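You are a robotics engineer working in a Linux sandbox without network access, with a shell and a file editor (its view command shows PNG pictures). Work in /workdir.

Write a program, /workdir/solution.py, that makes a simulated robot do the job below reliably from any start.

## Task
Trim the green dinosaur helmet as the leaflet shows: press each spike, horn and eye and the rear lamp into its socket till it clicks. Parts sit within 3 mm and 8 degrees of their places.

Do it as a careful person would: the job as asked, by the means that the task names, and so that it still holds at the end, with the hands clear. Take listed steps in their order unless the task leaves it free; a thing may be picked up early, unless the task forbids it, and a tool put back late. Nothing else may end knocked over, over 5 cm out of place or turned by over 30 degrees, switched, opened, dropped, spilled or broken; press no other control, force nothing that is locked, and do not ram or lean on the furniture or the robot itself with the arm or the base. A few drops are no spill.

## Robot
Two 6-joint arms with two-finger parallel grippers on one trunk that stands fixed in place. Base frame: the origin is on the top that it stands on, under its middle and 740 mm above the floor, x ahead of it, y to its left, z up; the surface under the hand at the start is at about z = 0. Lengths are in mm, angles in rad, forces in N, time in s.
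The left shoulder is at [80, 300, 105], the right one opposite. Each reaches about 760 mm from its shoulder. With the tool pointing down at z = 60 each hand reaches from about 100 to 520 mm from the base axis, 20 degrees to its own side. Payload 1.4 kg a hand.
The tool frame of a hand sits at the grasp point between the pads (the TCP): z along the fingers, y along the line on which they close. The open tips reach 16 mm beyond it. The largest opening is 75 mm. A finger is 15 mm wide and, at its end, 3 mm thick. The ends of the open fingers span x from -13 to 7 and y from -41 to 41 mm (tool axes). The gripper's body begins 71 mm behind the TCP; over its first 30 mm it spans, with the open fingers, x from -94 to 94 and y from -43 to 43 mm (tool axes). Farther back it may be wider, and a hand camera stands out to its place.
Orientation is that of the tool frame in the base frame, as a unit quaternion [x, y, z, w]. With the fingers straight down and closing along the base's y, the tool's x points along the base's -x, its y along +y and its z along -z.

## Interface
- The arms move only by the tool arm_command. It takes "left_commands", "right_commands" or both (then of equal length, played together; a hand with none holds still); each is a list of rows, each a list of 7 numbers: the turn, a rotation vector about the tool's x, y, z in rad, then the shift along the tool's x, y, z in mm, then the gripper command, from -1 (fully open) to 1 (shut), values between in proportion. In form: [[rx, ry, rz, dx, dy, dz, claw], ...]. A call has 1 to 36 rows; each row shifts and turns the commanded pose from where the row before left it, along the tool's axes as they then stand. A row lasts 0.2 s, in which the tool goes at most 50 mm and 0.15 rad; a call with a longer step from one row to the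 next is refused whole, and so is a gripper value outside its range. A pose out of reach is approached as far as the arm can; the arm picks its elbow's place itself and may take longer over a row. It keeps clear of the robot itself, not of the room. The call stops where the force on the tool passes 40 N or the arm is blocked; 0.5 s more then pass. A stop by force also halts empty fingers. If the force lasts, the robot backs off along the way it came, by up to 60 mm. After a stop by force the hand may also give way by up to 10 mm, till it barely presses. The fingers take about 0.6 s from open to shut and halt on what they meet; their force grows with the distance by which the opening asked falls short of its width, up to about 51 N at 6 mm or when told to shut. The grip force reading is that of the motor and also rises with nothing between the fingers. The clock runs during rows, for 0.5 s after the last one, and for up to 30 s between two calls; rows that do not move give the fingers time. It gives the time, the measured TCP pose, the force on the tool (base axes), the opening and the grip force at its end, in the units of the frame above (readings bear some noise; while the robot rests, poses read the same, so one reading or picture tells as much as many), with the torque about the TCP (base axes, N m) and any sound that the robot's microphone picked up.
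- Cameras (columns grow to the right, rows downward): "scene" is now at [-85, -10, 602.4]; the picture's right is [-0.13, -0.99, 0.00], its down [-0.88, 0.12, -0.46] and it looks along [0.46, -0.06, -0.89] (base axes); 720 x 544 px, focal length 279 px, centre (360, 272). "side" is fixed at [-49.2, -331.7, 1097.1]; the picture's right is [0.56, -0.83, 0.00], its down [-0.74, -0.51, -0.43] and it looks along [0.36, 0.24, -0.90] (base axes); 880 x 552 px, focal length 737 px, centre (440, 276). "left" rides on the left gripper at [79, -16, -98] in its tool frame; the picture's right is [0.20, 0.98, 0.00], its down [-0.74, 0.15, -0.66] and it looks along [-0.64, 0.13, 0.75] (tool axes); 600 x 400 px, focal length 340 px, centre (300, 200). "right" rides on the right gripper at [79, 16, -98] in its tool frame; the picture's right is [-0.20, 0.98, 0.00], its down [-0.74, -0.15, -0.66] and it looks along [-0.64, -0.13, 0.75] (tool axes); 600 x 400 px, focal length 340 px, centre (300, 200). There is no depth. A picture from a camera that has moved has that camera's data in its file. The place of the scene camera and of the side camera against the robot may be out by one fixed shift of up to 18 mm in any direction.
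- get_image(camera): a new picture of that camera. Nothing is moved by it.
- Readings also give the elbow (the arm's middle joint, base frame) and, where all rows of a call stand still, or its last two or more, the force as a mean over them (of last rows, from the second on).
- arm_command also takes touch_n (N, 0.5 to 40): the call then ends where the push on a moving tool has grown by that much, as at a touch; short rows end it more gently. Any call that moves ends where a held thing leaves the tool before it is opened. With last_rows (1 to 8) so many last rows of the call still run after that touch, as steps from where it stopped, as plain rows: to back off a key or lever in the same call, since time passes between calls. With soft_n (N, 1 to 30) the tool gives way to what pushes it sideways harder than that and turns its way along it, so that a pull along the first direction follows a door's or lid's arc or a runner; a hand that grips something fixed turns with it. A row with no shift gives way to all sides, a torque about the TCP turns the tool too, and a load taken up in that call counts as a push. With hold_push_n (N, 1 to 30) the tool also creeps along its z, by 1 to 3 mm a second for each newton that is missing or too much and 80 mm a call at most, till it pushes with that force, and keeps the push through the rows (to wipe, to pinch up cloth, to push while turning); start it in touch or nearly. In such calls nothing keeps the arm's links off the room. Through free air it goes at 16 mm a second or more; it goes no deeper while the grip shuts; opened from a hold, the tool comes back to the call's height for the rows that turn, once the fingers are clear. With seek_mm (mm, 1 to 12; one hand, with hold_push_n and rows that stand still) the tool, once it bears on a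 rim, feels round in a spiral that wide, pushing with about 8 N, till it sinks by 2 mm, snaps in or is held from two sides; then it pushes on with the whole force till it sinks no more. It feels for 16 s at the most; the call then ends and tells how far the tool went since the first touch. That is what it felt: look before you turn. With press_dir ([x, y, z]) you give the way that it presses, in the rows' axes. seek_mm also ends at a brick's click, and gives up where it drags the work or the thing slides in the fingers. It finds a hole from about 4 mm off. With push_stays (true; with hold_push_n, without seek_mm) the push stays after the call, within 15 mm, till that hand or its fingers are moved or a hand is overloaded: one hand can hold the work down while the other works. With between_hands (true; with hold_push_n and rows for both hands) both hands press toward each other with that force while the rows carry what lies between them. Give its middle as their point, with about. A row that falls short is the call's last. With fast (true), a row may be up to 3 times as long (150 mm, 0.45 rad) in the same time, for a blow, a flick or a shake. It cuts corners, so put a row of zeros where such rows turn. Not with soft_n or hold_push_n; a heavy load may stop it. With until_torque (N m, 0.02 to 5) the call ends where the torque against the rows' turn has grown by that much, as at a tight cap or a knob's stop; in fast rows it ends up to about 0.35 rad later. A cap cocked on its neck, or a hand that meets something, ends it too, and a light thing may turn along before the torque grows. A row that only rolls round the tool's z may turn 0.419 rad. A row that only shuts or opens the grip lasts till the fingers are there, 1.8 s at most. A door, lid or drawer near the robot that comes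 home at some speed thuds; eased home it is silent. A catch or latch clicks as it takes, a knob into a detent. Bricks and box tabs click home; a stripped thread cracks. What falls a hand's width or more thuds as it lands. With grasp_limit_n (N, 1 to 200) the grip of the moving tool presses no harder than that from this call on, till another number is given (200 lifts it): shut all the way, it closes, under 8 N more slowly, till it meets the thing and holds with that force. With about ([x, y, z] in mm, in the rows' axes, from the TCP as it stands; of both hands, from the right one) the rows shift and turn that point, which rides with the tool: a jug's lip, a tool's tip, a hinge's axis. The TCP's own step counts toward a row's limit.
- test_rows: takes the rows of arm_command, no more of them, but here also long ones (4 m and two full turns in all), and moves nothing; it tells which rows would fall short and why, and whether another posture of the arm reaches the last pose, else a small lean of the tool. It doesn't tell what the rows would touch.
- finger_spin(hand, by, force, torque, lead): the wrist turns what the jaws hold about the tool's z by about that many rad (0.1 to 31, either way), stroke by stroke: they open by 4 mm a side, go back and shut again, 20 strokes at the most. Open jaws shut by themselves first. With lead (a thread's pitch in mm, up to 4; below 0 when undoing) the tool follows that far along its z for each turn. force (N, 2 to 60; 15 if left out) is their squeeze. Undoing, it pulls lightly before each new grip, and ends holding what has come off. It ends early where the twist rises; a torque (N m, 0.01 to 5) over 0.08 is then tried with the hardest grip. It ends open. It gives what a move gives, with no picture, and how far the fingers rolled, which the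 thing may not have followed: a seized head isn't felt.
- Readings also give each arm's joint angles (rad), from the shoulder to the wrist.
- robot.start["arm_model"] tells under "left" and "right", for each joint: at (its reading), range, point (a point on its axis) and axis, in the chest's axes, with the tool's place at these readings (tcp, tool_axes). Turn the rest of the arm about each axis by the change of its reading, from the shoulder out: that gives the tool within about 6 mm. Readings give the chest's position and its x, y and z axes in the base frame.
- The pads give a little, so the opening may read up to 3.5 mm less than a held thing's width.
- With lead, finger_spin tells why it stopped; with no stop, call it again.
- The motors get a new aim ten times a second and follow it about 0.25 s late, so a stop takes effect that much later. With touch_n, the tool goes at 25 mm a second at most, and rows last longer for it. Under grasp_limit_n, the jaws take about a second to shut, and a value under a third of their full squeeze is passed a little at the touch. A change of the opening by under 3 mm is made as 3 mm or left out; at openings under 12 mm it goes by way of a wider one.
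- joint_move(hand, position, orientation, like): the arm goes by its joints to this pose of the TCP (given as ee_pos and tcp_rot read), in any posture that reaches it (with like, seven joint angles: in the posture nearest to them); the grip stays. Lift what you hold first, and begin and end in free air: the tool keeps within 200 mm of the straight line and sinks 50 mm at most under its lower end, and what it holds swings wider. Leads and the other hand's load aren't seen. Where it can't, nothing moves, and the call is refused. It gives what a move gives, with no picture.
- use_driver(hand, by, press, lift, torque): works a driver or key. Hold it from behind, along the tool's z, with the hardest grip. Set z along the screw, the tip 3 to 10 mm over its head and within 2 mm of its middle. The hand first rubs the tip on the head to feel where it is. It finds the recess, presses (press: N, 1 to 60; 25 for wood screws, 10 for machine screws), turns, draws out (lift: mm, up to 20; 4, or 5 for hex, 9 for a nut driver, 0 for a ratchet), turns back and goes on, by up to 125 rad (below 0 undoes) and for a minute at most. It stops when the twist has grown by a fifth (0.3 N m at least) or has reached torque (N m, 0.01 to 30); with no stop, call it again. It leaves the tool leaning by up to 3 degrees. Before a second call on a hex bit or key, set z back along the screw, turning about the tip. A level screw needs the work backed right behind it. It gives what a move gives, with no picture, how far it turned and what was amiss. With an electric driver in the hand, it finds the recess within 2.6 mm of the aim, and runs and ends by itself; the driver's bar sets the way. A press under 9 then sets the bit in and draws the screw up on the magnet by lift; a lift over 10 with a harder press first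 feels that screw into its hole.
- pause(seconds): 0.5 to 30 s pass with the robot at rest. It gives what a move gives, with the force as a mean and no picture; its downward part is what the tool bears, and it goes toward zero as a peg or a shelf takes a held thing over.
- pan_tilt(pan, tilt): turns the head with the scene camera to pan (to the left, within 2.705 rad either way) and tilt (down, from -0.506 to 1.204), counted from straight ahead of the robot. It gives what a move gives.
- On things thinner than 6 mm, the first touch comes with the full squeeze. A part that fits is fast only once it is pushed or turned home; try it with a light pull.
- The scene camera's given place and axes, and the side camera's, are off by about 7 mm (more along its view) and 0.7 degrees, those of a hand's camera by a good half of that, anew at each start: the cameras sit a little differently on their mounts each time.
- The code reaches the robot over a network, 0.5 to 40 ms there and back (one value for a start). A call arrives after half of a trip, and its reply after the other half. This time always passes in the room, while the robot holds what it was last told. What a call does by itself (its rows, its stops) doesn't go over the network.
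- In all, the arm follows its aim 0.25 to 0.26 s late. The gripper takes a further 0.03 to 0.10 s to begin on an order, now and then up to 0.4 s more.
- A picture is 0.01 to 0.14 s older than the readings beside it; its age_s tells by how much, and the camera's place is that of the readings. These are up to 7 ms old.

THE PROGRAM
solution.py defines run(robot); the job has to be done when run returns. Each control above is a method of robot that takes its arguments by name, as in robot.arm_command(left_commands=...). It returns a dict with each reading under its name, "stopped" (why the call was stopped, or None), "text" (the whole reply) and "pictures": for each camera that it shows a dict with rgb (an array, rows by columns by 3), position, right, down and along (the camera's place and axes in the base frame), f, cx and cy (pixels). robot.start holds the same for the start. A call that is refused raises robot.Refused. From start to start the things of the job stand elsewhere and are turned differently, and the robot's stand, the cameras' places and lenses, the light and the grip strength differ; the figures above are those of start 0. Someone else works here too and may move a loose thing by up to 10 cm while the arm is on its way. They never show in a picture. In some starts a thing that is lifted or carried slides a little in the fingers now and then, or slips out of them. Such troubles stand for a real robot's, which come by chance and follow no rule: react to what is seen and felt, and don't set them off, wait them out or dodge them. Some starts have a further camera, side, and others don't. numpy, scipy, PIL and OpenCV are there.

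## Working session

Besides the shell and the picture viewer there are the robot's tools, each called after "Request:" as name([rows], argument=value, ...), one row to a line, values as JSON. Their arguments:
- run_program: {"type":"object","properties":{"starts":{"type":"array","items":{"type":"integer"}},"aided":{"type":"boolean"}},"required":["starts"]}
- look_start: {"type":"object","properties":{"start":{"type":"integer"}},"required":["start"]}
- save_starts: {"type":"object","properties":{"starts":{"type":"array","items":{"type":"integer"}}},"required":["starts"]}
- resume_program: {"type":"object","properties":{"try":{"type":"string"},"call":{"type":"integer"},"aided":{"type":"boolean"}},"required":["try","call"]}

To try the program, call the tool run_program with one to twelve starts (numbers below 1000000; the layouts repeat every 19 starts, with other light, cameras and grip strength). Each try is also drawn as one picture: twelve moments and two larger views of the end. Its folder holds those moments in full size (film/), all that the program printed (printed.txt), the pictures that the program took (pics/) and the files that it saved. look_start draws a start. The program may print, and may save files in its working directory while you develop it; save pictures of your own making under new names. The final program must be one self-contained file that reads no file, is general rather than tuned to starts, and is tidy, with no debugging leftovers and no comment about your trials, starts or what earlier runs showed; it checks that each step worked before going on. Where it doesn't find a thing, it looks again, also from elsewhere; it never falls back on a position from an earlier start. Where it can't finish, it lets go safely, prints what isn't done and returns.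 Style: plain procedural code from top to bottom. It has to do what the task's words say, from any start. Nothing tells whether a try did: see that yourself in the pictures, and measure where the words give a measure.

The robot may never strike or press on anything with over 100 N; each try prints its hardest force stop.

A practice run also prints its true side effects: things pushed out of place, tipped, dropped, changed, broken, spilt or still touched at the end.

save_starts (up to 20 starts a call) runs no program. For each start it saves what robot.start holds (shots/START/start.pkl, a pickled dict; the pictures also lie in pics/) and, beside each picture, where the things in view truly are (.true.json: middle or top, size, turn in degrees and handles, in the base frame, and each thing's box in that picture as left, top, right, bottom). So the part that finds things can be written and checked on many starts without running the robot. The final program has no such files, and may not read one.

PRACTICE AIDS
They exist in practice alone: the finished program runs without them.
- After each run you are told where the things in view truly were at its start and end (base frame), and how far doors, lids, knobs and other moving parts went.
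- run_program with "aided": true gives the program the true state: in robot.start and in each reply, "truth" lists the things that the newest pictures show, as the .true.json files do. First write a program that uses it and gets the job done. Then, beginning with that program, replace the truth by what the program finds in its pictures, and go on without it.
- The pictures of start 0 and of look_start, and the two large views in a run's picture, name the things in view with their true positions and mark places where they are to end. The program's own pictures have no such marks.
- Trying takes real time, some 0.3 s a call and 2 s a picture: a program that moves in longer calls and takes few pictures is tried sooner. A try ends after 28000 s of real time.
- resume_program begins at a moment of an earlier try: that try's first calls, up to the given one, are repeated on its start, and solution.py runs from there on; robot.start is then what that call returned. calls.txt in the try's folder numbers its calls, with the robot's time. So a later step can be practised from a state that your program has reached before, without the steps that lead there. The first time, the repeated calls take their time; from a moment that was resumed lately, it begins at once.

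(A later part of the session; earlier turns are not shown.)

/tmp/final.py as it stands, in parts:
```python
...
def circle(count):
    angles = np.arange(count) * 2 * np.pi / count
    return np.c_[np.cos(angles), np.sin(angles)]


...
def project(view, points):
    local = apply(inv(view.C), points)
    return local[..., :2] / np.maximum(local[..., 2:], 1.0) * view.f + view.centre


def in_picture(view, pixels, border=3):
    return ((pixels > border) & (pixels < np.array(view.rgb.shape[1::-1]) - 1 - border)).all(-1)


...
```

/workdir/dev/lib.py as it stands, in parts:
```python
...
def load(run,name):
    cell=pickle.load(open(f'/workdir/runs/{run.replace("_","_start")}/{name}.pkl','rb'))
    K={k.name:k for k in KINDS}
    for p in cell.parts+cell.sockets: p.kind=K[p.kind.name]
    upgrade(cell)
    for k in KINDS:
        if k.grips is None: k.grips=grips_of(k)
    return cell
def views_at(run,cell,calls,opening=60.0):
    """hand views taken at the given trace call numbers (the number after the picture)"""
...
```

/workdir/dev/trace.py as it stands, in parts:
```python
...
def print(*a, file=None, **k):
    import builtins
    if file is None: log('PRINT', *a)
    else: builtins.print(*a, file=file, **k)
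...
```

```bash
cd /workdir; cat src/s92_handle.py
```

```text
# ---------------------------------------------------------------- picking up
# arm.in_hand is the held part's pose in the tool's frame as last seen; arm.gripped is what it was as the fingers shut.

HELD_SPREAD = spread((0.015, 0.05, 0.015), (1.6, 0.3, 1.6))


def glide(cell, arm, goal, pace=6.0, free=True):
    """Move straight to a tool pose that is near."""
    T = tool_pose(arm)
    path = joints_for(arm, nudged(T, np.linspace(0, 1, 9)[1:, None] * step_between(T, goal)))
    if np.isnan(path).any():
        raise Setback('a pose is out of reach')
    follow(cell, arm, path, pace, free)


def settle(cell, arm, goal):
    """Glide to a pose and make up for the joints that stuck; gives what is left to go."""
    for _ in range(4):
        glide(cell, arm, goal)
        miss = norm(step_between(tool_pose(arm), goal)[3:])
        if miss < 1.1:
            break
    return miss


def anchor(cell, arm, view, thing, least_score):
    """Fit a thing in a close view and shift the arm's foot so that the hand stands to it as it is seen to.

    Gives whether the thing was there, or None where the view can't tell.
    """
    before, found = view.C, fit(view, thing, cell.random, 700)
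    if found.count < 25:
        return None
    if found.score > least_score:
        adopt(view, thing, found)
        correction = view.C @ inv(before)
        arm.base, view.hand.T = correction @ arm.base, correction @ view.hand.T
    return bool(found.score > least_score)


def close_look(cell, arm, fixtures, doubt=1.0):
    """A view that is placed by those of the fixtures that it shows. The helmet may have turned between its posts."""
    view = look(cell, arm)
    view.cov, view.placed, view.shaded = view.cov + doubt ** 2 * spread(0.008, 2.0), False, True
    for thing in fixtures:
        known = body(thing.shape, thing.T, spread(0.001, 0.3), stands_for=thing)
        if thing is cell.helmet:
            known.trim = trim(cell)
            swing = lever(view.C[:3, 3] - thing.T[:3, 3])[:, 2] * 0.012
            view.cov = view.cov + np.outer(swing, swing)
        view.placed |= bool(anchor(cell, arm, view, known, 0.33 if len(fixtures) == 1 else 0.45))
    return view


def between_pads(arm, in_hand):
    """The nearest pose in the hand that the pads allow: they square a part up, but it may slide along them."""
    planned = inv(arm.held.kind.grips.T[arm.grip])
    return nudged(planned, step_between(planned, in_hand) * (0, 1, 0, 1, 0, 1))


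def holds_well(arm):
    return -4.5 < arm.opening - arm.held.kind.grips.width[arm.grip] < 2.0


def see_held(cell, arm, view):
    """Measure how the part sits in the hand; if it is not about where it was gripped, it has slid."""
    if not holds_well(arm):
        raise Setback(f'the {arm.held.kind.name} has slipped')
    part, turn = arm.held, block_diag(*[view.hand.T[:3, :3]] * 2)
    own, fits = Record(**{**vars(view), 'cov': spread(0.002, 0.4), 'shaded': True}), []
    in_view = hidden(view.C[:3, 3], apply(view.hand.T @ arm.in_hand, part.kind.probes), trim(cell)).mean() < 0.2
    for doubt in (1.0, 2.5, 5.0) if in_view else (1.0,):
        cov = spread((1, doubt, 1), (doubt, 1, doubt)) @ HELD_SPREAD
        part.T, part.cov = view.hand.T @ arm.gripped, turn @ cov @ turn.T
        fits.append(fit(own, part, cell.random, int(500 * doubt)))
        if fits[-1].score > 0.62 or fits[-1].count < 15:
            break
    best = int(np.argmax([found.score - 0.11 * k for k, found in enumerate(fits)]))
    arm.sees_held = fits[best].score > 0.42 + 0.07 * best
    if arm.sees_held:
        arm.in_hand = inv(view.hand.T) @ fits[best].T
        arm.gripped = between_pads(arm, arm.in_hand) if best else arm.gripped
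    part.T = view.hand.T @ arm.in_hand
    if fits[best].count > 100 and fits[best].score < 0.33:
        raise Setback(f'the {part.kind.name} is not held as planned')


def widest_opening(cell, arm, part, tool, width):
    """As much room for the part as its neighbours leave."""
    q, obstacles = joints_for(arm, tool), surroundings(cell, part)
    for gap, need in ((8.0, 2.0), (6.5, 2.0), (5.0, 2.0), (FINGER_GAP, -1.5)):
        if clearance(*arm_balls(arm, q, grip_balls(arm, width, gap)), obstacles, floor=-FAR) > need:
            return width + 2 * gap
    return width + 5.0


def confirm_place(cell, arm, part, least_score):
    if anchor(cell, arm, close_look(cell, arm, cell.trays), part, least_score) is False:
        raise Setback(f'the {part.kind.name} is not where it was')


def pick(cell, plan):
    arm, part, grips = plan.arm, plan.part, plan.part.kind.grips
    part.T, grip, width = plan.start, grips.T[plan.grip], grips.width[plan.grip]
    park(cell, other_arm(cell, arm))
    opening = widest_opening(cell, arm, part, part.T @ grip, width)
    above = way_out(arm, part.T @ grip, EZ, hand_balls(arm.side, opening), obstacles_for(cell, arm))
    height = np.clip(4.0 * (len(above) - 1), HOVER, 48.0)
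    travel(cell, arm, shifted(part.T @ grip, height * EZ), opening=opening, onward=height)
    part.cov, part.checked = spread((0.025, 0.025, 0.06), (2.5, 2.5, 0.7)), False
    confirm_place(cell, arm, part, 0.45)
    glide(cell, arm, shifted(part.T @ grip, 13.0 * EZ))
    confirm_place(cell, arm, part, 0.42)
    if settle(cell, arm, part.T @ grip) > 4.5:
        raise Setback(f'the fingers do not get down beside the {part.kind.name}')
    in_hand = inv(tool_pose(arm)) @ part.T
    arm.held, arm.grip, arm.failures = part, plan.grip, 0
    arm.gripped = arm.in_hand = between_pads(arm, in_hand)
    set_opening(cell, arm, 0.0)
    if not holds_well(arm):
        set_opening(cell, arm, opening)
        arm.held = None
        raise Setback(f'the {part.kind.name} was not gripped squarely')
    glide(cell, arm, shifted(tool_pose(arm), HOVER * EZ), 8.0)
    see_held(cell, arm, look(cell, arm))


def rate_shoves(cell, arm, part, tries, length):
    """Tool poses with the fingertips behind the part, level ways, worths and gaps for tries of (way, roll, lean)."""
    points, ways, leans = apply(part.T, part.kind.probes), rot(EZ, tries[:, 0])[:, 0], tries[:, 2:] @ (EX, EY)
    spot, R = points.mean(0) * (1, 1, 0), rot(leans) @ rot(EZ, tries[:, 1]) @ DOWN
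    reach, height = (points - spot) @ ways.T, points[:, 2].min() + max(0.5 * np.ptp(points[:, 2]), 6.0)
    tools = pose(R, spot + height * EZ + ways * (reach.min(0) - 13)[:, None] - R @ (-1, 0, 15))
    shifts = [HOVER * EZ + 0 * ways] + [share * (length + 10) * ways for share in (0, 0.3, 0.65, 1)]
    q, balls = np.array([inverse(arm, shifted(tools, shift)) for shift in shifts]), hand_balls(arm.side, 3.0)
    room = room_at(cell, part, np.r_[[spot], spot + length * ways])
    usable = (joint_margin(arm, q).min(0) > 0.05) & (room[1:] > min(room[0] - 3, 30))
    for share in (0.2, 0.6, 1.0):
        usable &= clearance(points + 2 * EZ + share * length * ways[:, None], 0.0, cell.fixtures) > -2
    obstacles = guarded(cell, surroundings(cell, part), 5.0) + [arm_body(other_arm(cell, arm), PARK, 0.0)]
    gaps, costs = np.full(len(tries), -FAR), np.full(len(tries), np.inf)
    if usable.any():
        gaps[usable] = np.minimum(arm_clearance(arm, q[:, usable], balls, obstacles, 8.0, -4.0).min(0),
                                  arm_clearance(arm, q[:2, usable], balls, [part], 8.0, -4.0).min(0))
        costs[usable] = 6 * posture_cost(arm, q[1, usable])
    remote = np.min([norm((spot + length * ways - each.base[:3, 3])[:, :2]) for each in cell.arms], 0)
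    costs += 0.7 * np.ptp(reach, axis=0) + 0.4 * abs(remote - np.clip(remote, 180, 470)) + 8 * norm(leans)
    return tools, ways, room[1:] + 3 * gaps - costs, gaps


def plan_shove(cell, part, length):
    """An arm, its tool pose in the part's frame and the way toward more room; the best tries are varied further."""
    options = []
    for arm in cell.arms:
        tries = cell.random.normal(0, (9, 9, 0.42, 0.42), (4000, 4))
        for _ in range(3):
            tools, ways, worths, gaps = rate_shoves(cell, arm, part, tries, length)
            options += [(worths[k], arm, inv(part.T) @ tools[k], ways[k]) for k in np.flatnonzero(gaps > 0)]
            tries = cell.random.normal(tries[np.argsort(-worths)[:100]].repeat(12, 0), 0.12)
    if not options:
        raise Setback(f'no way to grip or to push the {part.kind.name}')
    return max(options, key=lambda option: option[0])[1:]


def shove(cell, part, length=45.0):
    """Push a part that can't be gripped as it lies toward more room; one that stands on edge falls flat."""
    arm, behind, way = plan_shove(cell, part, length)
    park(cell, other_arm(cell, arm))
    travel(cell, arm, shifted(part.T @ behind, HOVER * EZ), opening=3.0, onward=HOVER)
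    part.cov, part.checked = spread((0.025, 0.025, 0.06), (2.5, 2.5, 0.7)), False
    confirm_place(cell, arm, part, 0.35)
    settle(cell, arm, part.T @ behind)
    end, part.T = shifted(part.T @ behind, (length + 10) * way), shifted(part.T, length * way)
    glide(cell, arm, end, 5.0, free=False)
    ease(cell, arm)
    glide(cell, arm, shifted(tool_pose(arm), HOVER * EZ - 6.0 * way))


# ---------------------------------------------------------------- putting in

def peg_end(arm, goal):
    """Where the end of the held part's peg is, in the frame of its goal."""
    return apply(inv(goal) @ tool_pose(arm) @ arm.in_hand, -PEG * EZ)


def tool_for(arm, goal, place):
    """Tool pose that brings the end of the peg to that place in the frame of its goal."""
    return goal @ pose(p=place + PEG * EZ) @ inv(arm.in_hand)


def watch_pose(cell, arm, goal):
    """Tool pose from which the other hand sees the held part over its hole, across the line of sight of its own."""
    watcher, tool, target = other_arm(cell, arm), tool_for(arm, goal, 3.0 * EZ), goal[:3, 3]
    sight = unit(target - (tool @ camera_mount(arm.side, arm.errors))[:3, 3])
    directions = unit(cell.random.normal(0, 1, (500, 3)) + 0.7 * goal[:3, 2])
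    distances = cell.random.uniform(200, 370, 500)
    eyes = target + distances[:, None] * directions
    blockers = surroundings(cell, arm.held) + list(arm_in_sight(arm, joints_for(arm, tool)))
    costs = distances / 250 + 3 * (directions @ sight) ** 2 + 2 * np.maximum(0.4 - directions @ goal[:3, 2], 0)
    for points in (arm.held.kind.probes, grid((-3, 3), (-2, 2), (-PEG, -5))):
        costs += 2 * hidden_share(eyes, apply(tool @ arm.in_hand, points), blockers)
    seated = arm_body(arm, joints_for(arm, tool_for(arm, goal, -PEG * EZ)), 35.0)
    return best_eye(watcher, target, eyes, costs, obstacles_for(cell, watcher) + [seated], 22.0)


def call_watcher(cell, arm, goal):
    """Bring the other hand's camera near; gives whether that could be done."""
    for _ in range(3):
        watch, cost = watch_pose(cell, arm, goal)
        if cost > 7.0:
            break
        try:
            travel(cell, other_arm(cell, arm), watch, opening=75.0)
            return True
        except Setback as setback:
            print('Looking for another view:', setback)
    return False


def see_peg(cell, arm, holder, watched, doubt=1.0):
    """Measure the held part against its holder; gives whether the other hand's camera could confirm it."""
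    view, part = close_look(cell, arm, [holder], doubt), arm.held
    see_held(cell, arm, view)
    second = close_look(cell, other_arm(cell, arm), [holder]) if watched else view
    if not (view.placed or second.placed):
        raise Setback('the hole is not to be seen')
    if second is view or not second.placed:
        return False
    first, depth = part.T, np.r_[0, 0, 0, 4.0 * unit(part.T[:3, 3] - view.C[:3, 3])]
    part.cov = spread(0.025, 0.9 if view.placed and arm.sees_held else 2.5) + np.outer(depth, depth)
    found = fit(second, part, cell.random, 700)
    if found.count < 20 or found.score < 0.5:
        return False
    adopt(second, part, found, camera=False)
    arm.base = shifted(arm.base, part.T[:3, 3] - first[:3, 3])
    arm.in_hand, arm.sees_held = inv(tool_pose(arm)) @ part.T, True
    return True


def see_landing(cell, arm, holder, goal, watched):
    """Where the peg has got to. An arm that presses on something bends, so its readings don't tell."""
    base = arm.base
    see_peg(cell, arm, holder, watched, doubt=1.8)
    landing, arm.base = peg_end(arm, goal), base
    return landing


def press(cell, arm, up, depth, force):
    """Aim that much deeper against up, and press with that much more force, unless the part has clicked."""
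    take_up(cell, arm)
    q = true_joints(arm)
    deeper = np.linalg.solve(jacobian(arm, q), np.r_[0, 0, 0, -depth * up])
    harder = push_angles(arm, q, (tool_pose(arm) @ arm.in_hand)[:3, 3], -force * up)
    try:
        if not cell.clicked:
            send(cell, arm, arm.aim + np.linspace(0, 1, 4)[1:, None] * (deeper + harder))
    except Setback as setback:
        print('While pressing:', setback)


def ease(cell, arm):
    """Stop pressing."""
    if arm.aim is not None:
        send(cell, arm, np.linspace(arm.aim, arm.q + arm.droop, 4)[1:])


def enter(cell, arm, holder, goal, watched):
    """Lower the peg into its hole.

    Pictures leave the peg's place unsure, above all along a single line of sight. The errors are samples of that
    doubt; each landing on the rim tells how high the rim is and where the hole is not.
    """
    see_peg(cell, arm, holder, watched)
    glide(cell, arm, tool_for(arm, goal, 7.0 * EZ))
    sight = unit((inv(goal) @ tool_pose(arm) @ camera_mount(arm.side, arm.errors))[:3, 3])
    depth_doubt = 0.7 if see_peg(cell, arm, holder, watched) else 2.2
    errors = cell.random.normal(0, 0.8, (2000, 3)) + depth_doubt * cell.random.standard_t(2.5, (2000, 1)) * sight
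    errors = errors[norm(errors) < 16]
    spots = -errors * (1, 1, 0)
    hits = np.exp(-0.5 * (norm(spots[:, None, :2] + errors[:, :2]) / 1.2) ** 2)
    chances, drift = np.ones(len(errors)), np.zeros(3)
    for _ in range(10):
        aim, rim = spots[np.argmax(hits @ chances)], -np.average(errors[:, 2], weights=chances)
        settle(cell, arm, tool_for(arm, goal, aim - drift + (rim + 4.0) * EZ))
        glide(cell, arm, tool_for(arm, goal, aim - drift + (rim - 3.5) * EZ), 5.0, free=False)
        for force, inside in ((3.0, 1.7), (5.0, 4.5)):
            press(cell, arm, goal[:3, 2], 4.0, force)
            landing = see_landing(cell, arm, holder, goal, watched)
            if landing[2] > rim - inside and not cell.clicked:
                break
        else:
            return
        truly = landing + errors
        chances *= (np.exp(-0.5 * (truly[:, 2] / 0.8) ** 2) + 0.02) * (1 - 0.85 * np.exp(-norm(truly[:, :2]) ** 2 / 2))
        drift += 0.4 * np.clip(landing - aim, -3, 3) * (1, 1, 0)
        ease(cell, arm)
        glide(cell, arm, tool_for(arm, goal, aim - drift + (landing[2] + 7.0) * EZ))
        see_peg(cell, arm, holder, watched)
    raise Setback('the peg did not find its hole')


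def open_fingers(cell, arm):
    """Stop pressing and, if the hand is shut, open it as far as there is room."""
    if arm.claw == 1.0:
        ease(cell, arm)
        width = max(arm.opening + 1, arm.held.kind.grips.width[arm.grip])
        set_opening(cell, arm, widest_opening(cell, arm, arm.held, tool_pose(arm), width))


def press_home(cell, arm, goal, watched):
    """Press harder and harder until the part has clicked and stays so with the fingers open.

    Fingertips that bear on the shell keep it from that, so between the tries it is gripped anew, higher up.
    """
    up, rising = goal[:3, 2], (6.0, 4.0, 4.0, 4.0, 4.0) if give(arm, true_joints(arm), goal) < 135 else (17.0,)
    for forces in (rising if tip_level(inv(arm.in_hand)) > -1.0 else (), (8.0, *rising), (8.0, 18.0), (8.0, 22.0)):
        for force in forces:
            press(cell, arm, up, 0.3, force)
        ease(cell, arm)
        if not cell.clicked and see_landing(cell, arm, cell.helmet, goal, watched)[2] > -5.0:
            break
        place, lack = tool_pose(arm) @ arm.in_hand, TIP_LEVEL - tip_level(inv(arm.in_hand))
        open_fingers(cell, arm)
        if cell.clicked:
            return
        glide(cell, arm, shifted(place @ inv(arm.in_hand), np.clip(lack, 0.5, 7.0) * up))
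        arm.gripped = arm.in_hand = between_pads(arm, inv(tool_pose(arm)) @ place)
        set_opening(cell, arm, 0.0)
        if not holds_well(arm):
            raise Setback(f'the {arm.held.kind.name} has left its socket')
    raise Setback(f'the {arm.held.kind.name} did not click')


def draw_out(cell, arm, up):
    """Take a part back by small steps: it may yet catch, and the helmet would be lifted by it."""
    ease(cell, arm)
    start = tool_pose(arm)
    for height in (2.0, 5.0, 9.0, 14.0):
        if cell.clicked:
            return
        arm.claw = 1.0
        glide(cell, arm, shifted(start, height * up), free=False)
        if cell.clicked:
            glide(cell, arm, start, free=False)


def seat(cell, arm, station, goal):
    """Bring the held part home: down onto a tray, or into a socket until it clicks."""
    cell.clicked = False
    see_held(cell, arm, close_look(cell, arm, [station.holder]))
    watched = call_watcher(cell, arm, goal)
    try:
        enter(cell, arm, station.holder, goal, watched)
        if station.socket is not None:
            press_home(cell, arm, goal, watched)
    except Setback:
        draw_out(cell, arm, station.up)
        if not cell.clicked:
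            raise
    arm.held.socket = station.socket


def let_go(cell, arm):
    """Open the hand and draw it off the part."""
    open_fingers(cell, arm)
    part, tool = arm.held, tool_pose(arm)
    part.T = tool @ arm.in_hand if part.socket is None else seat_of(cell, part.socket)
    part.cov, part.checked, arm.held = RESTING_SPREAD, False, None
    part.given_up.append((arm.name, arm.grip))
    glide(cell, arm, shifted(tool, HOVER * arm.way_up))


def deliver(cell, plan):
    arm, part, goal, station = plan.arm, plan.part, plan.goal, plan.station
    arm.failures += 1
    park(cell, other_arm(cell, arm))
    travel(cell, arm, shifted(goal, HOVER * station.up) @ inv(arm.in_hand), station.up, onward=HOVER)
    if station.holder is None:
        see_held(cell, arm, close_look(cell, arm, cell.trays + [cell.helmet]))
        glide(cell, arm, shifted(goal, 5.0 * EZ) @ inv(arm.in_hand))
        glide(cell, arm, shifted(goal, -3.0 * EZ) @ inv(arm.in_hand), 3.0, free=False)
        let_go(cell, arm)
    else:
        seat(cell, arm, station, goal)
        let_go(cell, arm)
        part.T, part.checked = goal, True
    park(cell, other_arm(cell, arm))


def set_down(cell, arm):
    """Put what the hand holds on an open spot, however it is held; the hand leans, so that a blade falls flat."""
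    part, balls = arm.held, tool_balls(arm)
    turns = grid(np.arange(12) * np.pi / 6, (0.0,) if part.kind.round else (-0.7, 0.7))
    R = rot(EZ, turns[:, 0]) @ rot(EX, turns[:, 1]) @ DOWN
    heights = 1.0 - (R[:, 2] @ balls[:, :3].T - balls[:, 3]).min(1)
    tools = pose(R, open_spots(cell, part)[:, None] + heights[:, None] * EZ).reshape(-1, 4, 4)
    park(cell, other_arm(cell, arm))
    q = np.array([inverse(arm, shifted(tools, -back * tools[:, :3, 2])) for back in (0, HOVER)])
    keep = np.flatnonzero(joint_margin(arm, q).min(0) > 0.08)
    if not len(keep):
        raise Setback(f'no spot to put the {part.kind.name} down')
    room = arm_clearance(arm, q[:, keep], balls, obstacles_for(cell, arm), 25.0, -FAR).min(0)
    goal = tools[keep[np.argmax(room - 6 * posture_cost(arm, q[0, keep]))]]
    travel(cell, arm, shifted(goal, -HOVER * goal[:3, 2]), -goal[:3, 2], onward=HOVER)
    glide(cell, arm, goal, 4.0, free=False)
    let_go(cell, arm)
    lose(part)
```

```bash
cd /workdir; cat src/s93_job.py; cat dev/lib.py dev/trace.py dev/k7.py dev/build.sh dev/ed.py
```

```text
# ---------------------------------------------------------------- the job

def open_sockets(cell, kind):
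    return [socket for socket in cell.sockets
            if socket.kind is kind and not any(part.socket is socket for part in cell.parts)]


def loose_parts(cell, kind=None):
    return [part for part in cell.parts if part.socket is None and kind in (None, part.kind)]


def next_pair(cell, kind):
    """The part to fit next and its socket, from the pairing that is the cheapest in all.

    The harder fit comes first, while less is in its way, unless its part is hemmed in.
    """
    lost = [part for part in lost_parts(cell) if part.last_place is not None or part.kind is kind]
    if lost:
        search(cell, lost, near=lost[0].last_place)
        for part in lost:
            part.last_place = None
    parts, sockets = [part for part in loose_parts(cell, kind) if part.T is not None], open_sockets(cell, kind)
    if not parts:
        raise Setback(f'no loose {kind.name} was found')
    if len(sockets) == 1:
        return parts[0], sockets[0]
    plans = [[plan_transfer(cell, part, socket) for socket in sockets] for part in parts]
    costs = np.array([[40.0 if plan is None else plan.cost for plan in row] for row in plans])
    totals = costs + costs[::-1, ::-1] * (len(parts) - 1) - 0.01 * costs * (costs < 15)
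    p, s = np.unravel_index(totals.argmin(), totals.shape)
    return parts[p], sockets[s]


def move_part(cell, part, socket):
    """Bring a part one station nearer to its socket."""
    if all(arm.held is not part for arm in cell.arms):
        if not part.checked:
            inspect(cell, part)
        plan, part.misses = plan_transfer(cell, part, socket), part.misses + 1
        if plan is None or part.misses % 5 == 0:
            shove(cell, part)
            return
        pick(cell, plan)
        part.misses = 0
    plan = plan_transfer(cell, part, socket)
    if plan.station is None:
        set_down(cell, plan.arm)
    else:
        deliver(cell, plan)


def free_hands(cell, patience):
    """After a setback: give up a part that is home, gone from the hand, held askew or has failed too often."""
    for arm in cell.arms:
        part = arm.held
        if part is None:
            continue
        if part.socket is not None:
            let_go(cell, arm)
        elif arm.opening < 2.0:
            part.T, arm.held = tool_pose(arm) @ arm.in_hand, None
            lose(part)
        elif not holds_well(arm) or arm.failures >= (patience if arm.sees_held else min(patience, 1)):
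            set_down(cell, arm)


def fit_kind(cell, kind):
    """Fit all parts of a kind; gives whether that was done."""
    cell.setbacks, checks, part, socket = 0, 0, None, None
    for arm in cell.arms:
        arm.refused = arm.refused[:0]
    for _ in range(60):
        try:
            free_hands(cell, patience=3)
            if not open_sockets(cell, kind):
                return True
            if checks < cell.setbacks // 3:
                checks += 1
                if not check_helmet(cell):
                    print('The helmet is not to be found upright.')
                    break
            if part is None or part.socket is not None or part.T is None:
                part, socket = next_pair(cell, kind)
            move_part(cell, part, socket)
        except (Setback, np.linalg.LinAlgError) as setback:
            print('Trying again:', setback)
            cell.setbacks += 1
            if cell.setbacks > 24:
                break
    return not open_sockets(cell, kind)


def finish(cell):
    """Put down what is still held, draw both hands back and tell what isn't done."""
    for _ in range(3):
        try:
            free_hands(cell, patience=0)
            for arm in cell.arms:
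                park(cell, arm)
            break
        except Setback as setback:
            print('While drawing back:', setback)
    missing = [socket.kind.name for kind in KINDS for socket in open_sockets(cell, kind)]
    print('Not fitted: ' + ', '.join(missing) if missing else 'All parts have clicked into their sockets.')


def run(robot):
    cell = Record(robot=robot, arms=[new_arm(name, robot.start) for name in SIDES], fixtures=[], clicked=False,
                  setbacks=0, random=np.random.default_rng(0),
                  sockets=[Record(kind=kind, T=T @ pose(p=SEAT * EZ)) for kind, T in STEPS],
                  parts=[body(kind.shape, None, kind=kind, socket=None, last_place=None, misses=0, given_up=[])
                         for kind, _ in STEPS])
    try:
        survey(cell)
        for kind in KINDS:
            if not fit_kind(cell, kind):
                break
    except Setback as setback:
        print('Stopping:', setback)
    finish(cell)
import glob,sys,pickle,json,time
for _f in sorted(glob.glob('/workdir/src/s[0-9]*.py')):
    exec(compile(open(_f).read(),_f,'exec'))
np.set_printoptions(precision=2,suppress=True,linewidth=200)
def truth_of(s):
    out={}
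    for f in glob.glob(f'/workdir/shots/{s}/pics/*.true.json'):
        d=json.load(open(f))
        for t in (d if isinstance(d,list) else d['things']): out[(t['name'],tuple(t['centre']))]=t
    return list(out.values())
KIND={'tall spike':TALL,'medium spike':MEDIUM,'small spike':SMALL,'dinosaur horn':HORN,'dinosaur eye':EYE,'rear lamp':LAMP}
def upgrade(cell):
    for t in cell.parts+cell.fixtures: t.pad=0.0; t.misses=0; t.given_up=[]
    cell.fixtures[3].shape=ROBOT_STAND
    for a in cell.arms:
        if not hasattr(a,'refused'): a.refused=np.zeros((0,6)); a.aim_is_sure=True
def load(run,name):
    cell=pickle.load(open(f'/workdir/runs/{run.replace("_","_start")}/{name}.pkl','rb'))
    K={k.name:k for k in KINDS}
    for p in cell.parts+cell.sockets: p.kind=K[p.kind.name]
    upgrade(cell)
    for k in KINDS:
        if k.grips is None: k.grips=grips_of(k)
    return cell
def views_at(run,cell,calls,opening=60.0):
    """hand views taken at the given trace call numbers (the number after the picture)"""
    d='/workdir/runs/'+run.replace('_','_start')
    gi=[int(l.split()[0]) for l in open(d+'/calls.txt') if 'get_image' in l]
    files=sorted([f for f in glob.glob(d+'/pics/*.png') if not f.split('/')[-1].startswith('000')],key=lambda f:int(f.split('/')[-1].split('_')[0]))
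    sends=pickle.load(open(d+'/sends.pkl','rb')); out=[]
    for c in calls:
        k=max(i for i,x in enumerate(gi) if x<=c) if c>0 else max(i for i,x in enumerate(gi) if x<=-c)-1
        f=files[k]; pic=json.load(open(f[:-3]+'json')); pic['rgb']=cv2.imread(f)[:,:,::-1].copy()
        arm=cell.arms['right' in f.split('/')[-1]]; other=other_arm(cell,arm)
        for a in cell.arms: a.q=[s for s in sends if s[1]==a.name and s[0]<=gi[k]][-1][7]; a.base=calibrated_base(a.side,a.errors)
        out.append(view_of(cell,Record(arm=arm,q=arm.q,opening=opening,other=arm_in_sight(other,true_joints(other)),picture=pic)))
    return out
def draw(view,things,size=100):
    im=np.ascontiguousarray(view.rgb).copy(); c=project(view,things[0].T[:3,3]).astype(int)
    im=cv2.resize(im,None,fx=2,fy=2,interpolation=cv2.INTER_CUBIC)
    for th in things:
        for u in project(view,outline(view,th,th.T,3.0)[0]): cv2.circle(im,tuple(((u*2+0.5)*16).astype(int)),14,(0,255,255),-1,cv2.LINE_AA,4)
    im=cv2.copyMakeBorder(im,600,600,600,600,0); return im[600+2*c[1]-size:600+2*c[1]+size,600+2*c[0]-size:600+2*c[0]+size,::-1]


import pickle, time, sys, traceback, os
np.set_printoptions(precision=1, suppress=True, linewidth=220, floatmode='fixed')
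G_ = globals(); TR = Record(now=0.0, n=0, sends=[], cell=None, truth={}, t0=time.time(), last=None, fit=None, calls=0)
os.makedirs('ov', exist_ok=True); LOG = open('trace.txt', 'w')
def log(*a): print(f'{TR.now:5.0f} #{TR.calls}', *a, file=LOG, flush=True)
class Spy:
    def __init__(s, r): s.r = r; s.Refused = r.Refused; s.start = r.start
    def __getattr__(s, n):
        def f(**k):
            r = getattr(s.r, n)(**k); TR.calls += 1
            if 'time' in r: TR.now = r['time']; TR.last = r
            if r.get('truth'): TR.truth = r['truth']
            if 'heard' in r.get('text', ''): log('HEARD', [l for l in r['text'].split('\n') if 'heard' in l])
            if 'short: row' in r.get('text', ''): log('SHORT', r['text'][r['text'].rfind('(row'):][:80])
            if r.get('stopped'): log('STOP', r['stopped'])
            return r
        return f
def wrap(name):
    def deco(fn):
        old = G_[name]; G_[name] = lambda *a, **k: fn(old, *a, **k)
    return deco
def overlay(view, things, tag):
    im = np.ascontiguousarray(view.rgb).copy()
    for th, T in things:
        for u in project(view, outline(view, th, T, 4.0)[0]):
            cv2.circle(im, tuple((u * 16).astype(int)), 12, (0, 255, 255) if th.shape[0].paint in ('purple', 'black') else (255, 0, 255), -1, cv2.LINE_AA, 4)
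    TR.n += 1; cv2.imwrite(f'ov/{TR.n:03d}_{tag}.jpg', im[:, :, ::-1], [1, 90]); return f'ov{TR.n}'
def dstep(s): return f'{np.degrees(s[:3])}{s[3:]}'
def snap(cell, name):
    keep = cell.robot, [a.sights for a in cell.arms], [k.grips for k in KINDS]; cell.robot = None
    for k in KINDS: k.grips = None
    try: pickle.dump(cell, open(name + '.pkl', 'wb'))
    finally:
        cell.robot = keep[0]
        for k, g in zip(KINDS, keep[2]): k.grips = g
@wrap('fit')
def _(old, *a, **k):
    TR.fit = old(*a, **k); return TR.fit
@wrap('send')
def _(old, cell, arm, aims, **k):
    q0, a0 = arm.q, arm.aim
    try: old(cell, arm, aims, **k)
    finally: TR.sends.append((TR.calls, arm.name, sys._getframe(3).f_code.co_name, sys._getframe(2).f_code.co_name, q0, a0, np.array(aims), arm.q, TR.last[arm.name + '_contact_force'], TR.last[arm.name + '_moment']))
@wrap('survey')
def _(old, cell):
    TR.cell = cell; old(cell); snap(cell, 'survey'); log('SURVEY', [p.kind.name for p in lost_parts(cell)], [len(t.holes) for t in cell.trays])
@wrap('look_at')
def _(old, cell, target, d, dist):
    v = old(cell, target, d, dist)
    if dist > 250: log('search', target)
    return v
@wrap('inspect')
def _(old, cell, part, *a):
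    T = part.T; old(cell, part, *a); log('inspect', part.kind.name, part.T[:3, 3], f'tilt {np.degrees(np.arccos(min(part.T[2, 2], 1))):.0f}', 'moved', (part.T - T)[:3, 3])
@wrap('examine')
def _(old, cell, kinds, views, pixel, part=None):
    g = old(cell, kinds, views, pixel, part); log(' examine', g.kind.name, f'{g.score:.2f}', g.T[:3, 3], overlay(views[0], [(g, g.T)], 'exam')); return g
@wrap('anchor')
def _(old, cell, arm, view, thing, least):
    T0, P0 = view.hand.T, thing.T; ok = old(cell, arm, view, thing, least); f = TR.fit
    if f.count: log(' anchor', thing.shape[0].paint, f'{f.score:.2f}/{f.count}', 'hand', dstep(step_between(T0, view.hand.T)), 'thing', dstep(step_between(P0, thing.T)) if hasattr(thing, 'kind') else '', overlay(view, [(thing, thing.T)], 'part') if hasattr(thing, 'kind') or not ok else '')
    if f.count: view.anchored = thing
    return ok
@wrap('see_held')
def _(old, cell, arm, view):
    H = arm.in_hand
    try: old(cell, arm, view)
    finally: log(' held', f'{TR.fit.score:.2f}/{TR.fit.count} w{arm.opening:.1f}', 'change', dstep(step_between(H, arm.in_hand)), 'vs plan', dstep(step_between(inv(arm.held.kind.grips.T[arm.grip]), arm.in_hand)), overlay(view, [(t, t.T) for t in [arm.held] + ([view.anchored] if hasattr(view, 'anchored') else [])], 'held'))
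def desc(p):
    g, st = p.part.kind.grips, p.station
    if st is None: return f"{p.part.kind.name} {p.arm.name} w{g.width[p.grip]:.0f} p{np.degrees(g.pitch[p.grip]):.0f} c{g.cost[p.grip]:.1f} ->X"
    return f"{p.part.kind.name} {p.arm.name} w{g.width[p.grip]:.0f} p{np.degrees(g.pitch[p.grip]):.0f} c{g.cost[p.grip]:.1f} ->{'S' if st.socket else 'H' if st.holder else 'T'} {p.cost:.1f} {p.goal[:3, 3]}"
@wrap('pick')
def _(old, cell, plan):
    snap(cell, f'c{TR.calls}'); log('PICK', desc(plan)); old(cell, plan)
@wrap('deliver')
def _(old, cell, plan):
    snap(cell, f'c{TR.calls}'); log('DELIVER', desc(plan)); old(cell, plan)
@wrap('settle')
def _(old, cell, arm, goal):
    n = TR.calls; m = old(cell, arm, goal); TR.settled = goal; log(f'  settle {TR.calls - n} {m:.1f}'); return m
@wrap('see_landing')
def _(old, cell, arm, holder, goal, watched):
    r = peg_end(arm, goal); a = apply(inv(goal) @ TR.settled @ arm.in_hand, -PEG * EZ); l = old(cell, arm, holder, goal, watched)
    log('  TAP' if TR.tapped is not TR.settled else '  more', 'from', a, 'read', r, 'seen', l, 'W' if TR.confirmed else '-'); TR.tapped = TR.settled; return l
TR.tapped = None
@wrap('watch_pose')
def _(old, cell, arm, goal):
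    w, c = old(cell, arm, goal); log('  watch', f'{c:.1f}'); return w, c
@wrap('see_peg')
def _(old, cell, arm, holder, watched, doubt=1.0):
    ad, ft = G_['adopt'], G_['fit']; got = []
    def fit_(view, thing, *a):
        f = ft(view, thing, *a)
        if thing is arm.held and a[-1] == 700: got.append((view, thing.T, f))
        return f
    G_['fit'] = fit_
    try: TR.confirmed = old(cell, arm, holder, watched, doubt)
    finally: G_['fit'] = ft
    for view, T, f in got: log(' second', f'{f.score:.2f}/{f.count}', dstep(step_between(T, f.T)), overlay(view, [(arm.held, f.T), (holder, holder.T)], 'second'))
    return TR.confirmed
@wrap('press')
def _(old, cell, arm, up, depth, force):
    if cell.clicked: return
    T = tool_pose(arm)
    try: old(cell, arm, up, depth, force)
    finally:
        F = np.array(TR.last[arm.name + '_contact_force']); d = step_between(T, tool_pose(arm))
        log('  push', f'F {F @ up:.1f} side {norm(F - up * (F @ up)):.1f} depth {d[3:] @ up:.1f} side {norm(np.cross(d[3:], up)):.1f} turn {np.degrees(norm(d[:3])):.1f} w{arm.opening:.1f}', 'CLICK' if cell.clicked else '')
@wrap('shove')
def _(old, cell, part):
    snap(cell, f'c{TR.calls}'); T = part.T; log('SHOVE', part.kind.name, T[:3, 3]); old(cell, part); log(' shoved to', part.T[:3, 3])
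@wrap('set_down')
def _(old, cell, arm):
    log('SETDOWN'); old(cell, arm)
_Setback_init = Setback.__init__
def _init(s, *a): Exception.__init__(s, *a); log('SETBACK', *a)
Setback.__init__ = _init
def print(*a, file=None, **k):
    import builtins
    if file is None: log('PRINT', *a)
    else: builtins.print(*a, file=file, **k)
_run = run
def run(robot):
    import builtins
    try: _run(Spy(robot))
    except Exception: log(traceback.format_exc()); builtins.print(traceback.format_exc().split('\n')[-2])
    finally:
        pickle.dump(TR.sends, open('sends.pkl', 'wb'))
        builtins.print('real', round(time.time() - TR.t0), 'sim', round(TR.now), 'clicked', sum(p.socket is not None for p in TR.cell.parts))
@wrap('check_helmet')
def _(old, cell):
    T = cell.helmet.T; ok = old(cell); log('CHECK', ok, f'{TR.fit.score:.2f}', dstep(step_between(T, cell.helmet.T))); return ok

@wrap('open_fingers')
def _(old, cell, arm):
    if arm.claw == 1.0: log('  OPEN', f'tip {tip_level(inv(arm.in_hand)):.1f}', 'clicked' if cell.clicked else '')
    old(cell, arm)
@wrap('draw_out')
def _(old, cell, arm, up):
    log('  DRAWOUT'); old(cell, arm, up)
from why import *
def desc(p):
    if p is None: return None
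    g, st = p.part.kind.grips, p.station
    return f"{p.part.kind.name} {p.arm.name} w{g.width[p.grip]:.0f} p{np.degrees(g.pitch[p.grip]):.0f} c{g.cost[p.grip]:.1f} ->{'X' if st is None else 'S' if st.socket else 'H' if st.holder else 'T'} {p.cost:.1f}"
for run in sys.argv[1:]:
    cell=load(run,'survey')
    for a in cell.arms: a.q=readings_for(a,PARK); a.base=calibrated_base(a.side,a.errors)
    for part in cell.parts:
        if part.T is None: print('lost',part.kind.name); continue
        if min(norm(part.T[:2,3]-(60,300*s)) for s in (1,-1))<150:
            print(run,part.kind.name,middle_of(part),part.T[:3,2],part.T[:3,1]); why(cell,part,3)
            print(desc(plan_transfer(cell,part,open_sockets(cell,part.kind)[0])))
            for _ in range(3):
              try: arm,b,way=plan_shove(cell,part,45.); print('shove',arm.name,way,(part.T@b)[:3,2])
              except Setback as e: print(e)
#!/bin/bash
# usage: build.sh [extra files]
cd /workdir; cat src/s[0-9]*.py "$@" > solution.py; python -m py_compile solution.py && wc -l solution.py
def sub(f,a,b):
    f=f if f.startswith('/') else '/workdir/src/'+f
    s=open(f).read(); assert s.count(a)>=1,(f,a); open(f,'w').write(s.replace(a,b))
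def cut(f,a,b,new):
    f=f if f.startswith('/') else '/workdir/src/'+f
    s=open(f).read();i=s.index(a);j=s.index(b,i+1) if b else len(s);open(f,'w').write(s[:i]+new+s[j:])
```

```bash
cd /workdir; cat dev/why.py; ls runs/031_start58 runs/031_start58/film; grep -n "medium" runs/031_start58/trace.txt | head -30; cat runs/031_start58/printed.txt | tail -5
```

```text
from lib import *
def why(cell,part,top=3):
    obstacles=surroundings(cell,part); grips,start,first=grips_for(cell,part,obstacles)
    names=['helmet','jig','leaf','stand','tray0','tray1']+[p.kind.name for p in obstacles[6:]]
    for a,arm in enumerate(cell.arms):
        tot=first[a]+grips.cost[:,None]; order=np.argsort(tot.ravel())
        print(arm.name,np.isfinite(tot).sum())
        seen=set()
        for o in order[:np.isfinite(tot).sum()]:
            g,k=np.unravel_index(o,tot.shape); key=(round(grips.width[g]),round(grips.pitch[g]*2),k//4)
            if key in seen: continue
            seen.add(key)
            if len(seen)>top: break
            T=start.poses[k]@grips.T[g]; q=inverse(arm,np.array([T,shifted(T,HOVER*EZ)]))
            gaps=gaps_apart(arm,q,grip_balls(arm,grips.width[g]),[[t] for t in obstacles],20.).min(0)
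            print(f'  w{grips.width[g]:.0f} p{np.degrees(grips.pitch[g]):.0f} {tot[g,k]:.1f} post {posture_cost(arm,q[:1])[0]:.1f}',np.degrees(q[0]).round(0),{n:round(float(v)) for n,v in zip(['floor','own']+names,gaps) if v<15})
if __name__=='__main__':
  for run,name,kind in (('018_22','c208',MEDIUM),('018_30','c565',HORN)):
    cell=load(run,name)
    for a in cell.arms: a.q=readings_for(a,PARK); a.base=calibrated_base(a.side,a.errors)
    why(cell,loose_parts(cell,kind)[0],4)
runs/031_start58:
c136.pkl
c146.pkl
c184.pkl
c298.pkl
c309.pkl
c326.pkl
c338.pkl
c363.pkl
c378.pkl
c82.pkl
c97.pkl
calls.txt
film
film.png
ov
pics
printed.txt
sends.pkl
solution.py
survey.pkl
trace.txt

runs/031_start58/film:
00_0s.png
01_81s.png
02_212s.png
03_450s.png
04_871s.png
05_1199s.png
06_1478s.png
07_2039s.png
08_2786s.png
09_3428s.png
10_4005s.png
11_4592s.png
3:  124 #75  examine medium spike 0.78 [378.6 309.7   5.9] ov3
4:  124 #75  examine medium spike 0.68 [ 128.2 -382.8    5.8] ov4
91:  310 #184  examine medium spike 0.74 [ 129.6 -378.5    5.8] ov39
92:  310 #184 inspect medium spike [ 129.6 -378.5    5.8] tilt 91 moved [ 1.4  4.2 -0.0]
93:  310 #184 PICK medium spike right w29 p240 c4.3 ->T 29.2 [ 160.0 -150.8    6.0]
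95:  324 #189 SETBACK the medium spike is not where it was
96:  324 #189 PRINT Trying again: the medium spike is not where it was
97:  337 #200  examine medium spike 0.04 [ 120.1 -377.3   18.0] ov41
98:  337 #200 SETBACK the medium spike is not where it was
99:  337 #200 PRINT Trying again: the medium spike is not where it was
124:  525 #298  examine medium spike 0.72 [377.9 309.0   5.4] ov42
125:  525 #298 inspect medium spike [378.2 309.3   5.3] tilt 90 moved [-0.4 -0.4 -0.6]
126:  525 #298 PICK medium spike left w27 p90 c1.2 ->T 9.5 [180.0  90.8   6.0]
133:  549 #309 DELIVER medium spike left w27 p90 c1.2 ->T 10.0 [149.2  60.0   6.0]
137:  576 #326  examine medium spike 0.76 [148.2  60.5   6.1] ov47
138:  576 #326 inspect medium spike [148.2  60.5   6.1] tilt 91 moved [-1.1  0.8  2.2]
139:  576 #326 PICK medium spike left w27 p55 c2.2 ->H 6.2 [324.4 148.8  17.7]
144:  596 #338 DELIVER medium spike left w27 p55 c2.2 ->H 5.8 [324.4 148.8  17.7]
170:  634 #363 PICK medium spike right w12 p40 c0.1 ->S 0.8 [ 397.5 -120.6  136.8]
177:  654 #378 DELIVER medium spike right w12 p40 c0.1 ->S 2.2 [ 397.5 -120.6  136.8]
230:  854 #498 SETBACK no loose medium spike was found
231:  854 #498 PRINT Trying again: no loose medium spike was found
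257: 1009 #590 SETBACK no loose medium spike was found
258: 1009 #590 PRINT Trying again: no loose medium spike was found
283: 1157 #677 SETBACK no loose medium spike was found
284: 1157 #677 PRINT Trying again: no loose medium spike was found
309: 1330 #769 SETBACK no loose medium spike was found
310: 1330 #769 PRINT Trying again: no loose medium spike was found
336: 1492 #860 SETBACK no loose medium spike was found
337: 1492 #860 PRINT Trying again: no loose medium spike was found
real 5137 sim 4592 clicked 3
```

View /workdir/v/a.jpg

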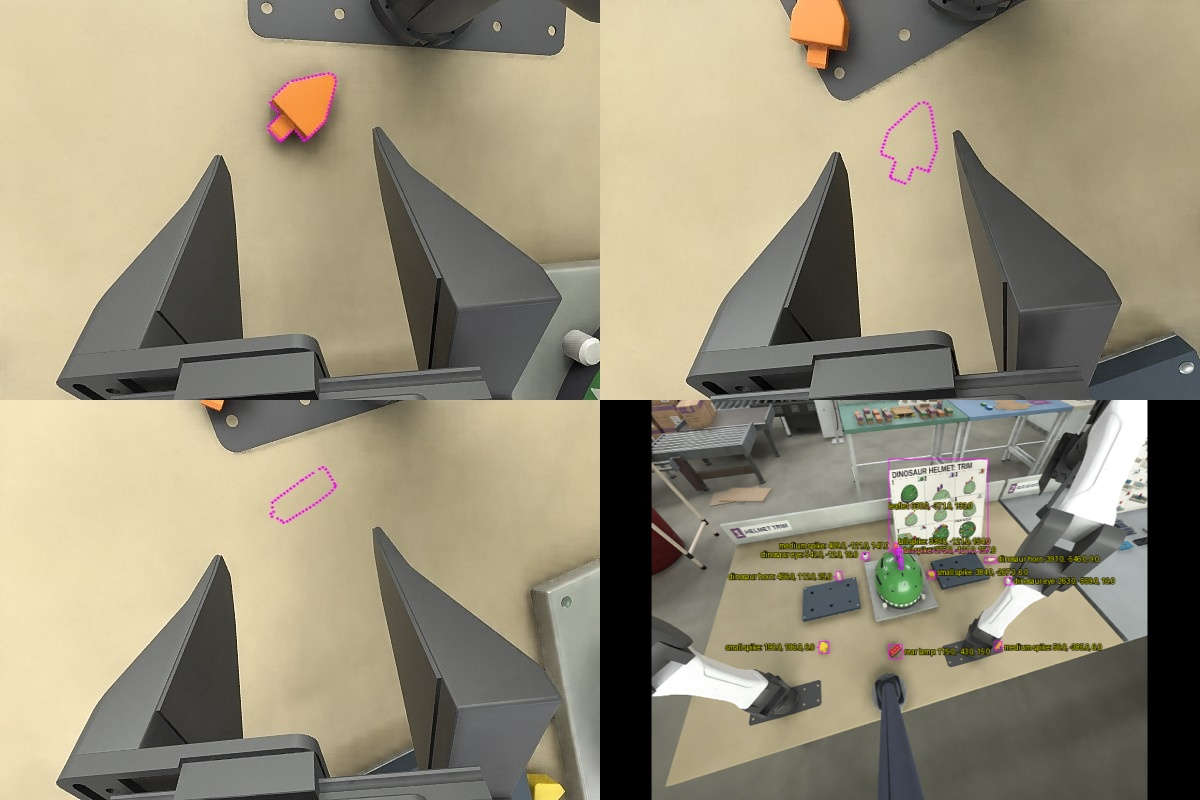

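```bash
cd /workdir; grep -l "ROBOT_STAND" -r src_v* 2>/dev/null | head -20; for v in $(ls -d src_v*); do echo $v; grep -h -A3 "^ROBOT_STAND" $v/*.py | tail -3; done; sed -n 85,100p runs/031_start58/trace.txt; sed -n 176,205p runs/031_start58/calls.txt | cut -c1-100
```

```text
src_v1/s2_shapes.py
src_v2/s2_shapes.py
src_v2/s90_fixtures.py
src_v3/s2_shapes.py
src_v3/s90_fixtures.py
src_v4/s2_shapes.py
src_v4/s90_fixtures.py
src_v5/s2_shapes.py
src_v5/s5_plan.py
src_v5/s90_fixtures.py
src_v6/s2_shapes.py
src_v6/s5_plan.py
src_v6/s90_fixtures.py
src_v7/s2_shapes.py
src_v7/s5_plan.py
src_v7/s90_fixtures.py
src_v8/s2_shapes.py
src_v8/s5_plan.py
src_v8/s90_fixtures.py
src_v1
               solid(turned((80, 520), (80, 680)) - (90, 0, 0))]
ROBOT_STAND += [solid(points + (60, 300 * side, 0)) for side in (1, -1)
                for points in (box((-40, -102, 0), (40, 102, 6)), turned((48, 0), (58, 135)))]
src_v2
               solid(turned((80, 520), (80, 680)) - (90, 0, 0))]
ROBOT_STAND += [solid(points + (60, 300 * side, 0)) for side in (1, -1)
                for points in (box((-40, -102, 0), (40, 102, 6)), turned((48, 0), (58, 135)))]
src_v3
               solid(turned((80, 520), (80, 680)) - (90, 0, 0))]
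ROBOT_STAND += [solid(points + (60, 300 * side, 0)) for side in (1, -1)
                for points in (box((-40, -102, 0), (40, 102, 6)), turned((48, 0), (58, 135)))]
src_v4
               solid(turned((80, 520), (80, 680)) - (90, 0, 0))]
ROBOT_STAND += [solid(points + (60, 300 * side, 0)) for side in (1, -1)
                for points in (box((-40, -102, 0), (40, 102, 6)), turned((48, 0), (58, 135)))]
src_v5
               solid(turned((80, 520), (80, 680)) - (90, 0, 0))]
ROBOT_STAND += [solid(points + (60, 300 * side, 0)) for side in (1, -1)
                for points in (box((-42, -104, 0), (42, 104, 16)), turned((48, 0), (56, 135)))]
src_v6
               solid(turned((80, 520), (80, 680)) - (90, 0, 0))]
ROBOT_STAND += [solid(points + (60, 300 * side, 0)) for side in (1, -1)
                for points in (box((-42, -104, 0), (42, 104, 16)), turned((48, 0), (56, 135)))]
src_v7
               solid(turned((80, 520), (80, 680)) - (90, 0, 0))]
ROBOT_STAND += [solid(points + (60, 300 * side, 0)) for side in (1, -1)
                for points in (box((-42, -104, 0), (42, 104, 56)), turned((48, 0), (56, 135)))]
src_v8
               solid(turned((80, 520), (80, 680)) - (90, 0, 0))]
ROBOT_STAND += [solid(points + (60, 300 * side, 0)) for side in (1, -1)
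                for points in (box((-42, -104, 0), (42, 104, 56)), turned((48, 0), (56, 135)))]
  252 #165  second 0.00/0 [0.0 0.0 0.0][0.0 0.0 0.0] ov38
  252 #165   more from [-0.1 -0.0  3.8] read [ -0.8  -0.7 -11.6] seen [  2.0  -0.6 -12.8] -
  254 #166   push F 15.6 side 1.0 depth -0.8 side 0.6 turn 0.1 w11.2 
  255 #167 HEARD ['heard: snap']
  255 #167   push F 20.4 side 1.1 depth -1.2 side 0.5 turn 0.2 w11.2 CLICK
  256 #168   OPEN tip 7.4 clicked
  310 #184  examine medium spike 0.74 [ 129.6 -378.5    5.8] ov39
  310 #184 inspect medium spike [ 129.6 -378.5    5.8] tilt 91 moved [ 1.4  4.2 -0.0]
  310 #184 PICK medium spike right w29 p240 c4.3 ->T 29.2 [ 160.0 -150.8    6.0]
  324 #189  anchor orange 0.02/80 hand [0.0 0.0 0.0][0.0 0.0 0.0] thing [0.0 0.0 0.0][0.0 0.0 0.0] ov40
  324 #189 SETBACK the medium spike is not where it was
  324 #189 PRINT Trying again: the medium spike is not where it was
  337 #200  examine medium spike 0.04 [ 120.1 -377.3   18.0] ov41
  337 #200 SETBACK the medium spike is not where it was
  337 #200 PRINT Trying again: the medium spike is not where it was
  350 #207 search [ 175.0 -405.0   24.0]
176 296.5 s test_rows
177 300.3 s arm_command
178 300.3 s get_image
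179 301.6 s arm_command
180 301.6 s test_rows
181 305.4 s arm_command
182 305.6 s test_rows
183 309.7 s arm_command
184 309.8 s get_image
185 319.2 s arm_command
186 320.1 s arm_command
187 320.2 s test_rows
188 323.7 s arm_command
189 323.8 s get_image
190 326.0 s arm_command
191 327.0 s arm_command
192 327.0 s test_rows
193 328.9 s arm_command
194 329.0 s get_image
195 330.2 s arm_command
196 330.2 s test_rows
197 333.8 s arm_command
198 333.9 s test_rows
199 337.2 s arm_command
200 337.3 s get_image
201 340.0 s arm_command
202 340.1 s test_rows
203 343.2 s arm_command
204 344.3 s arm_command
205 344.4 s test_rows
```

```bash
cd /workdir; cat > dev/p1.py <<'E'
from lib import *
cell=load('031_58','c184')
d='/workdir/runs/031_start58'
gi=[int(l.split()[0]) for l in open(d+'/calls.txt') if 'get_image' in l]
print([g for g in gi if 170<g<300])
calls=[g for g in gi if 170<g<300]
vs=views_at('031_58',cell,calls)
ims=[]
for c,v in zip(calls,vs):
    u=project(v,np.array([56,-385,6.]))
    if in_picture(v,u,-30):
        im=v.rgb[:,:,::-1].copy()
        for z,col in ((0,(0,255,0)),(38,(0,0,255)),(56,(255,0,0))):
            P=project(v,np.array([(60+sx*36,-300+sy*100,z) for sx,sy in ((1,1),(1,-1),(-1,-1),(-1,1))],float))
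            cv2.polylines(im,[np.int32(P)],True,col,1)
        cv2.circle(im,tuple(np.int32(u)),3,(255,255,255),-1)
        cv2.putText(im,str(c),(5,390),0,0.7,(0,0,0),2)
        ims.append(im); print(c,v.C[:3,3],u)
ims=ims[:6]
while len(ims)%2: ims.append(ims[0]*0)
cv2.imwrite('/workdir/v/a.jpg',np.vstack([np.hstack(ims[i:i+2]) for i in range(0,len(ims),2)]))
E
cd dev; OMP_NUM_THREADS=1 python p1.py
```

```text
[178, 184, 189, 194, 200, 207, 212, 217, 220, 223, 228, 231, 234, 239, 244, 247, 252, 257, 262, 267, 272, 277, 280, 285, 288, 293, 298]
178 [ 155.29 -409.29  186.03] [272.02 -28.51]
184 [ 145.8  -408.66  186.94] [273.35 -27.9 ]
189 [ 119.55 -356.8   190.82] [228.13  40.48]
194 [ 127.94 -415.88  184.95] [224.87 -20.04]
200 [ 190.41 -272.25  146.56] [210.23  67.4 ]
207 [142.83 -15.44 205.02] [214.08  44.13]
212 [ 272.36 -367.47  285.31] [192.71 258.62]
220 [ 87.38 -46.95 293.32] [ 87.9  294.53]
252 [  52.11 -720.15  286.97] [ 77.59 267.23]
272 [ 286.07 -697.09  302.32] [147.59 370.64]
298 [400.95 462.72 179.44] [603.91 142.92]
```

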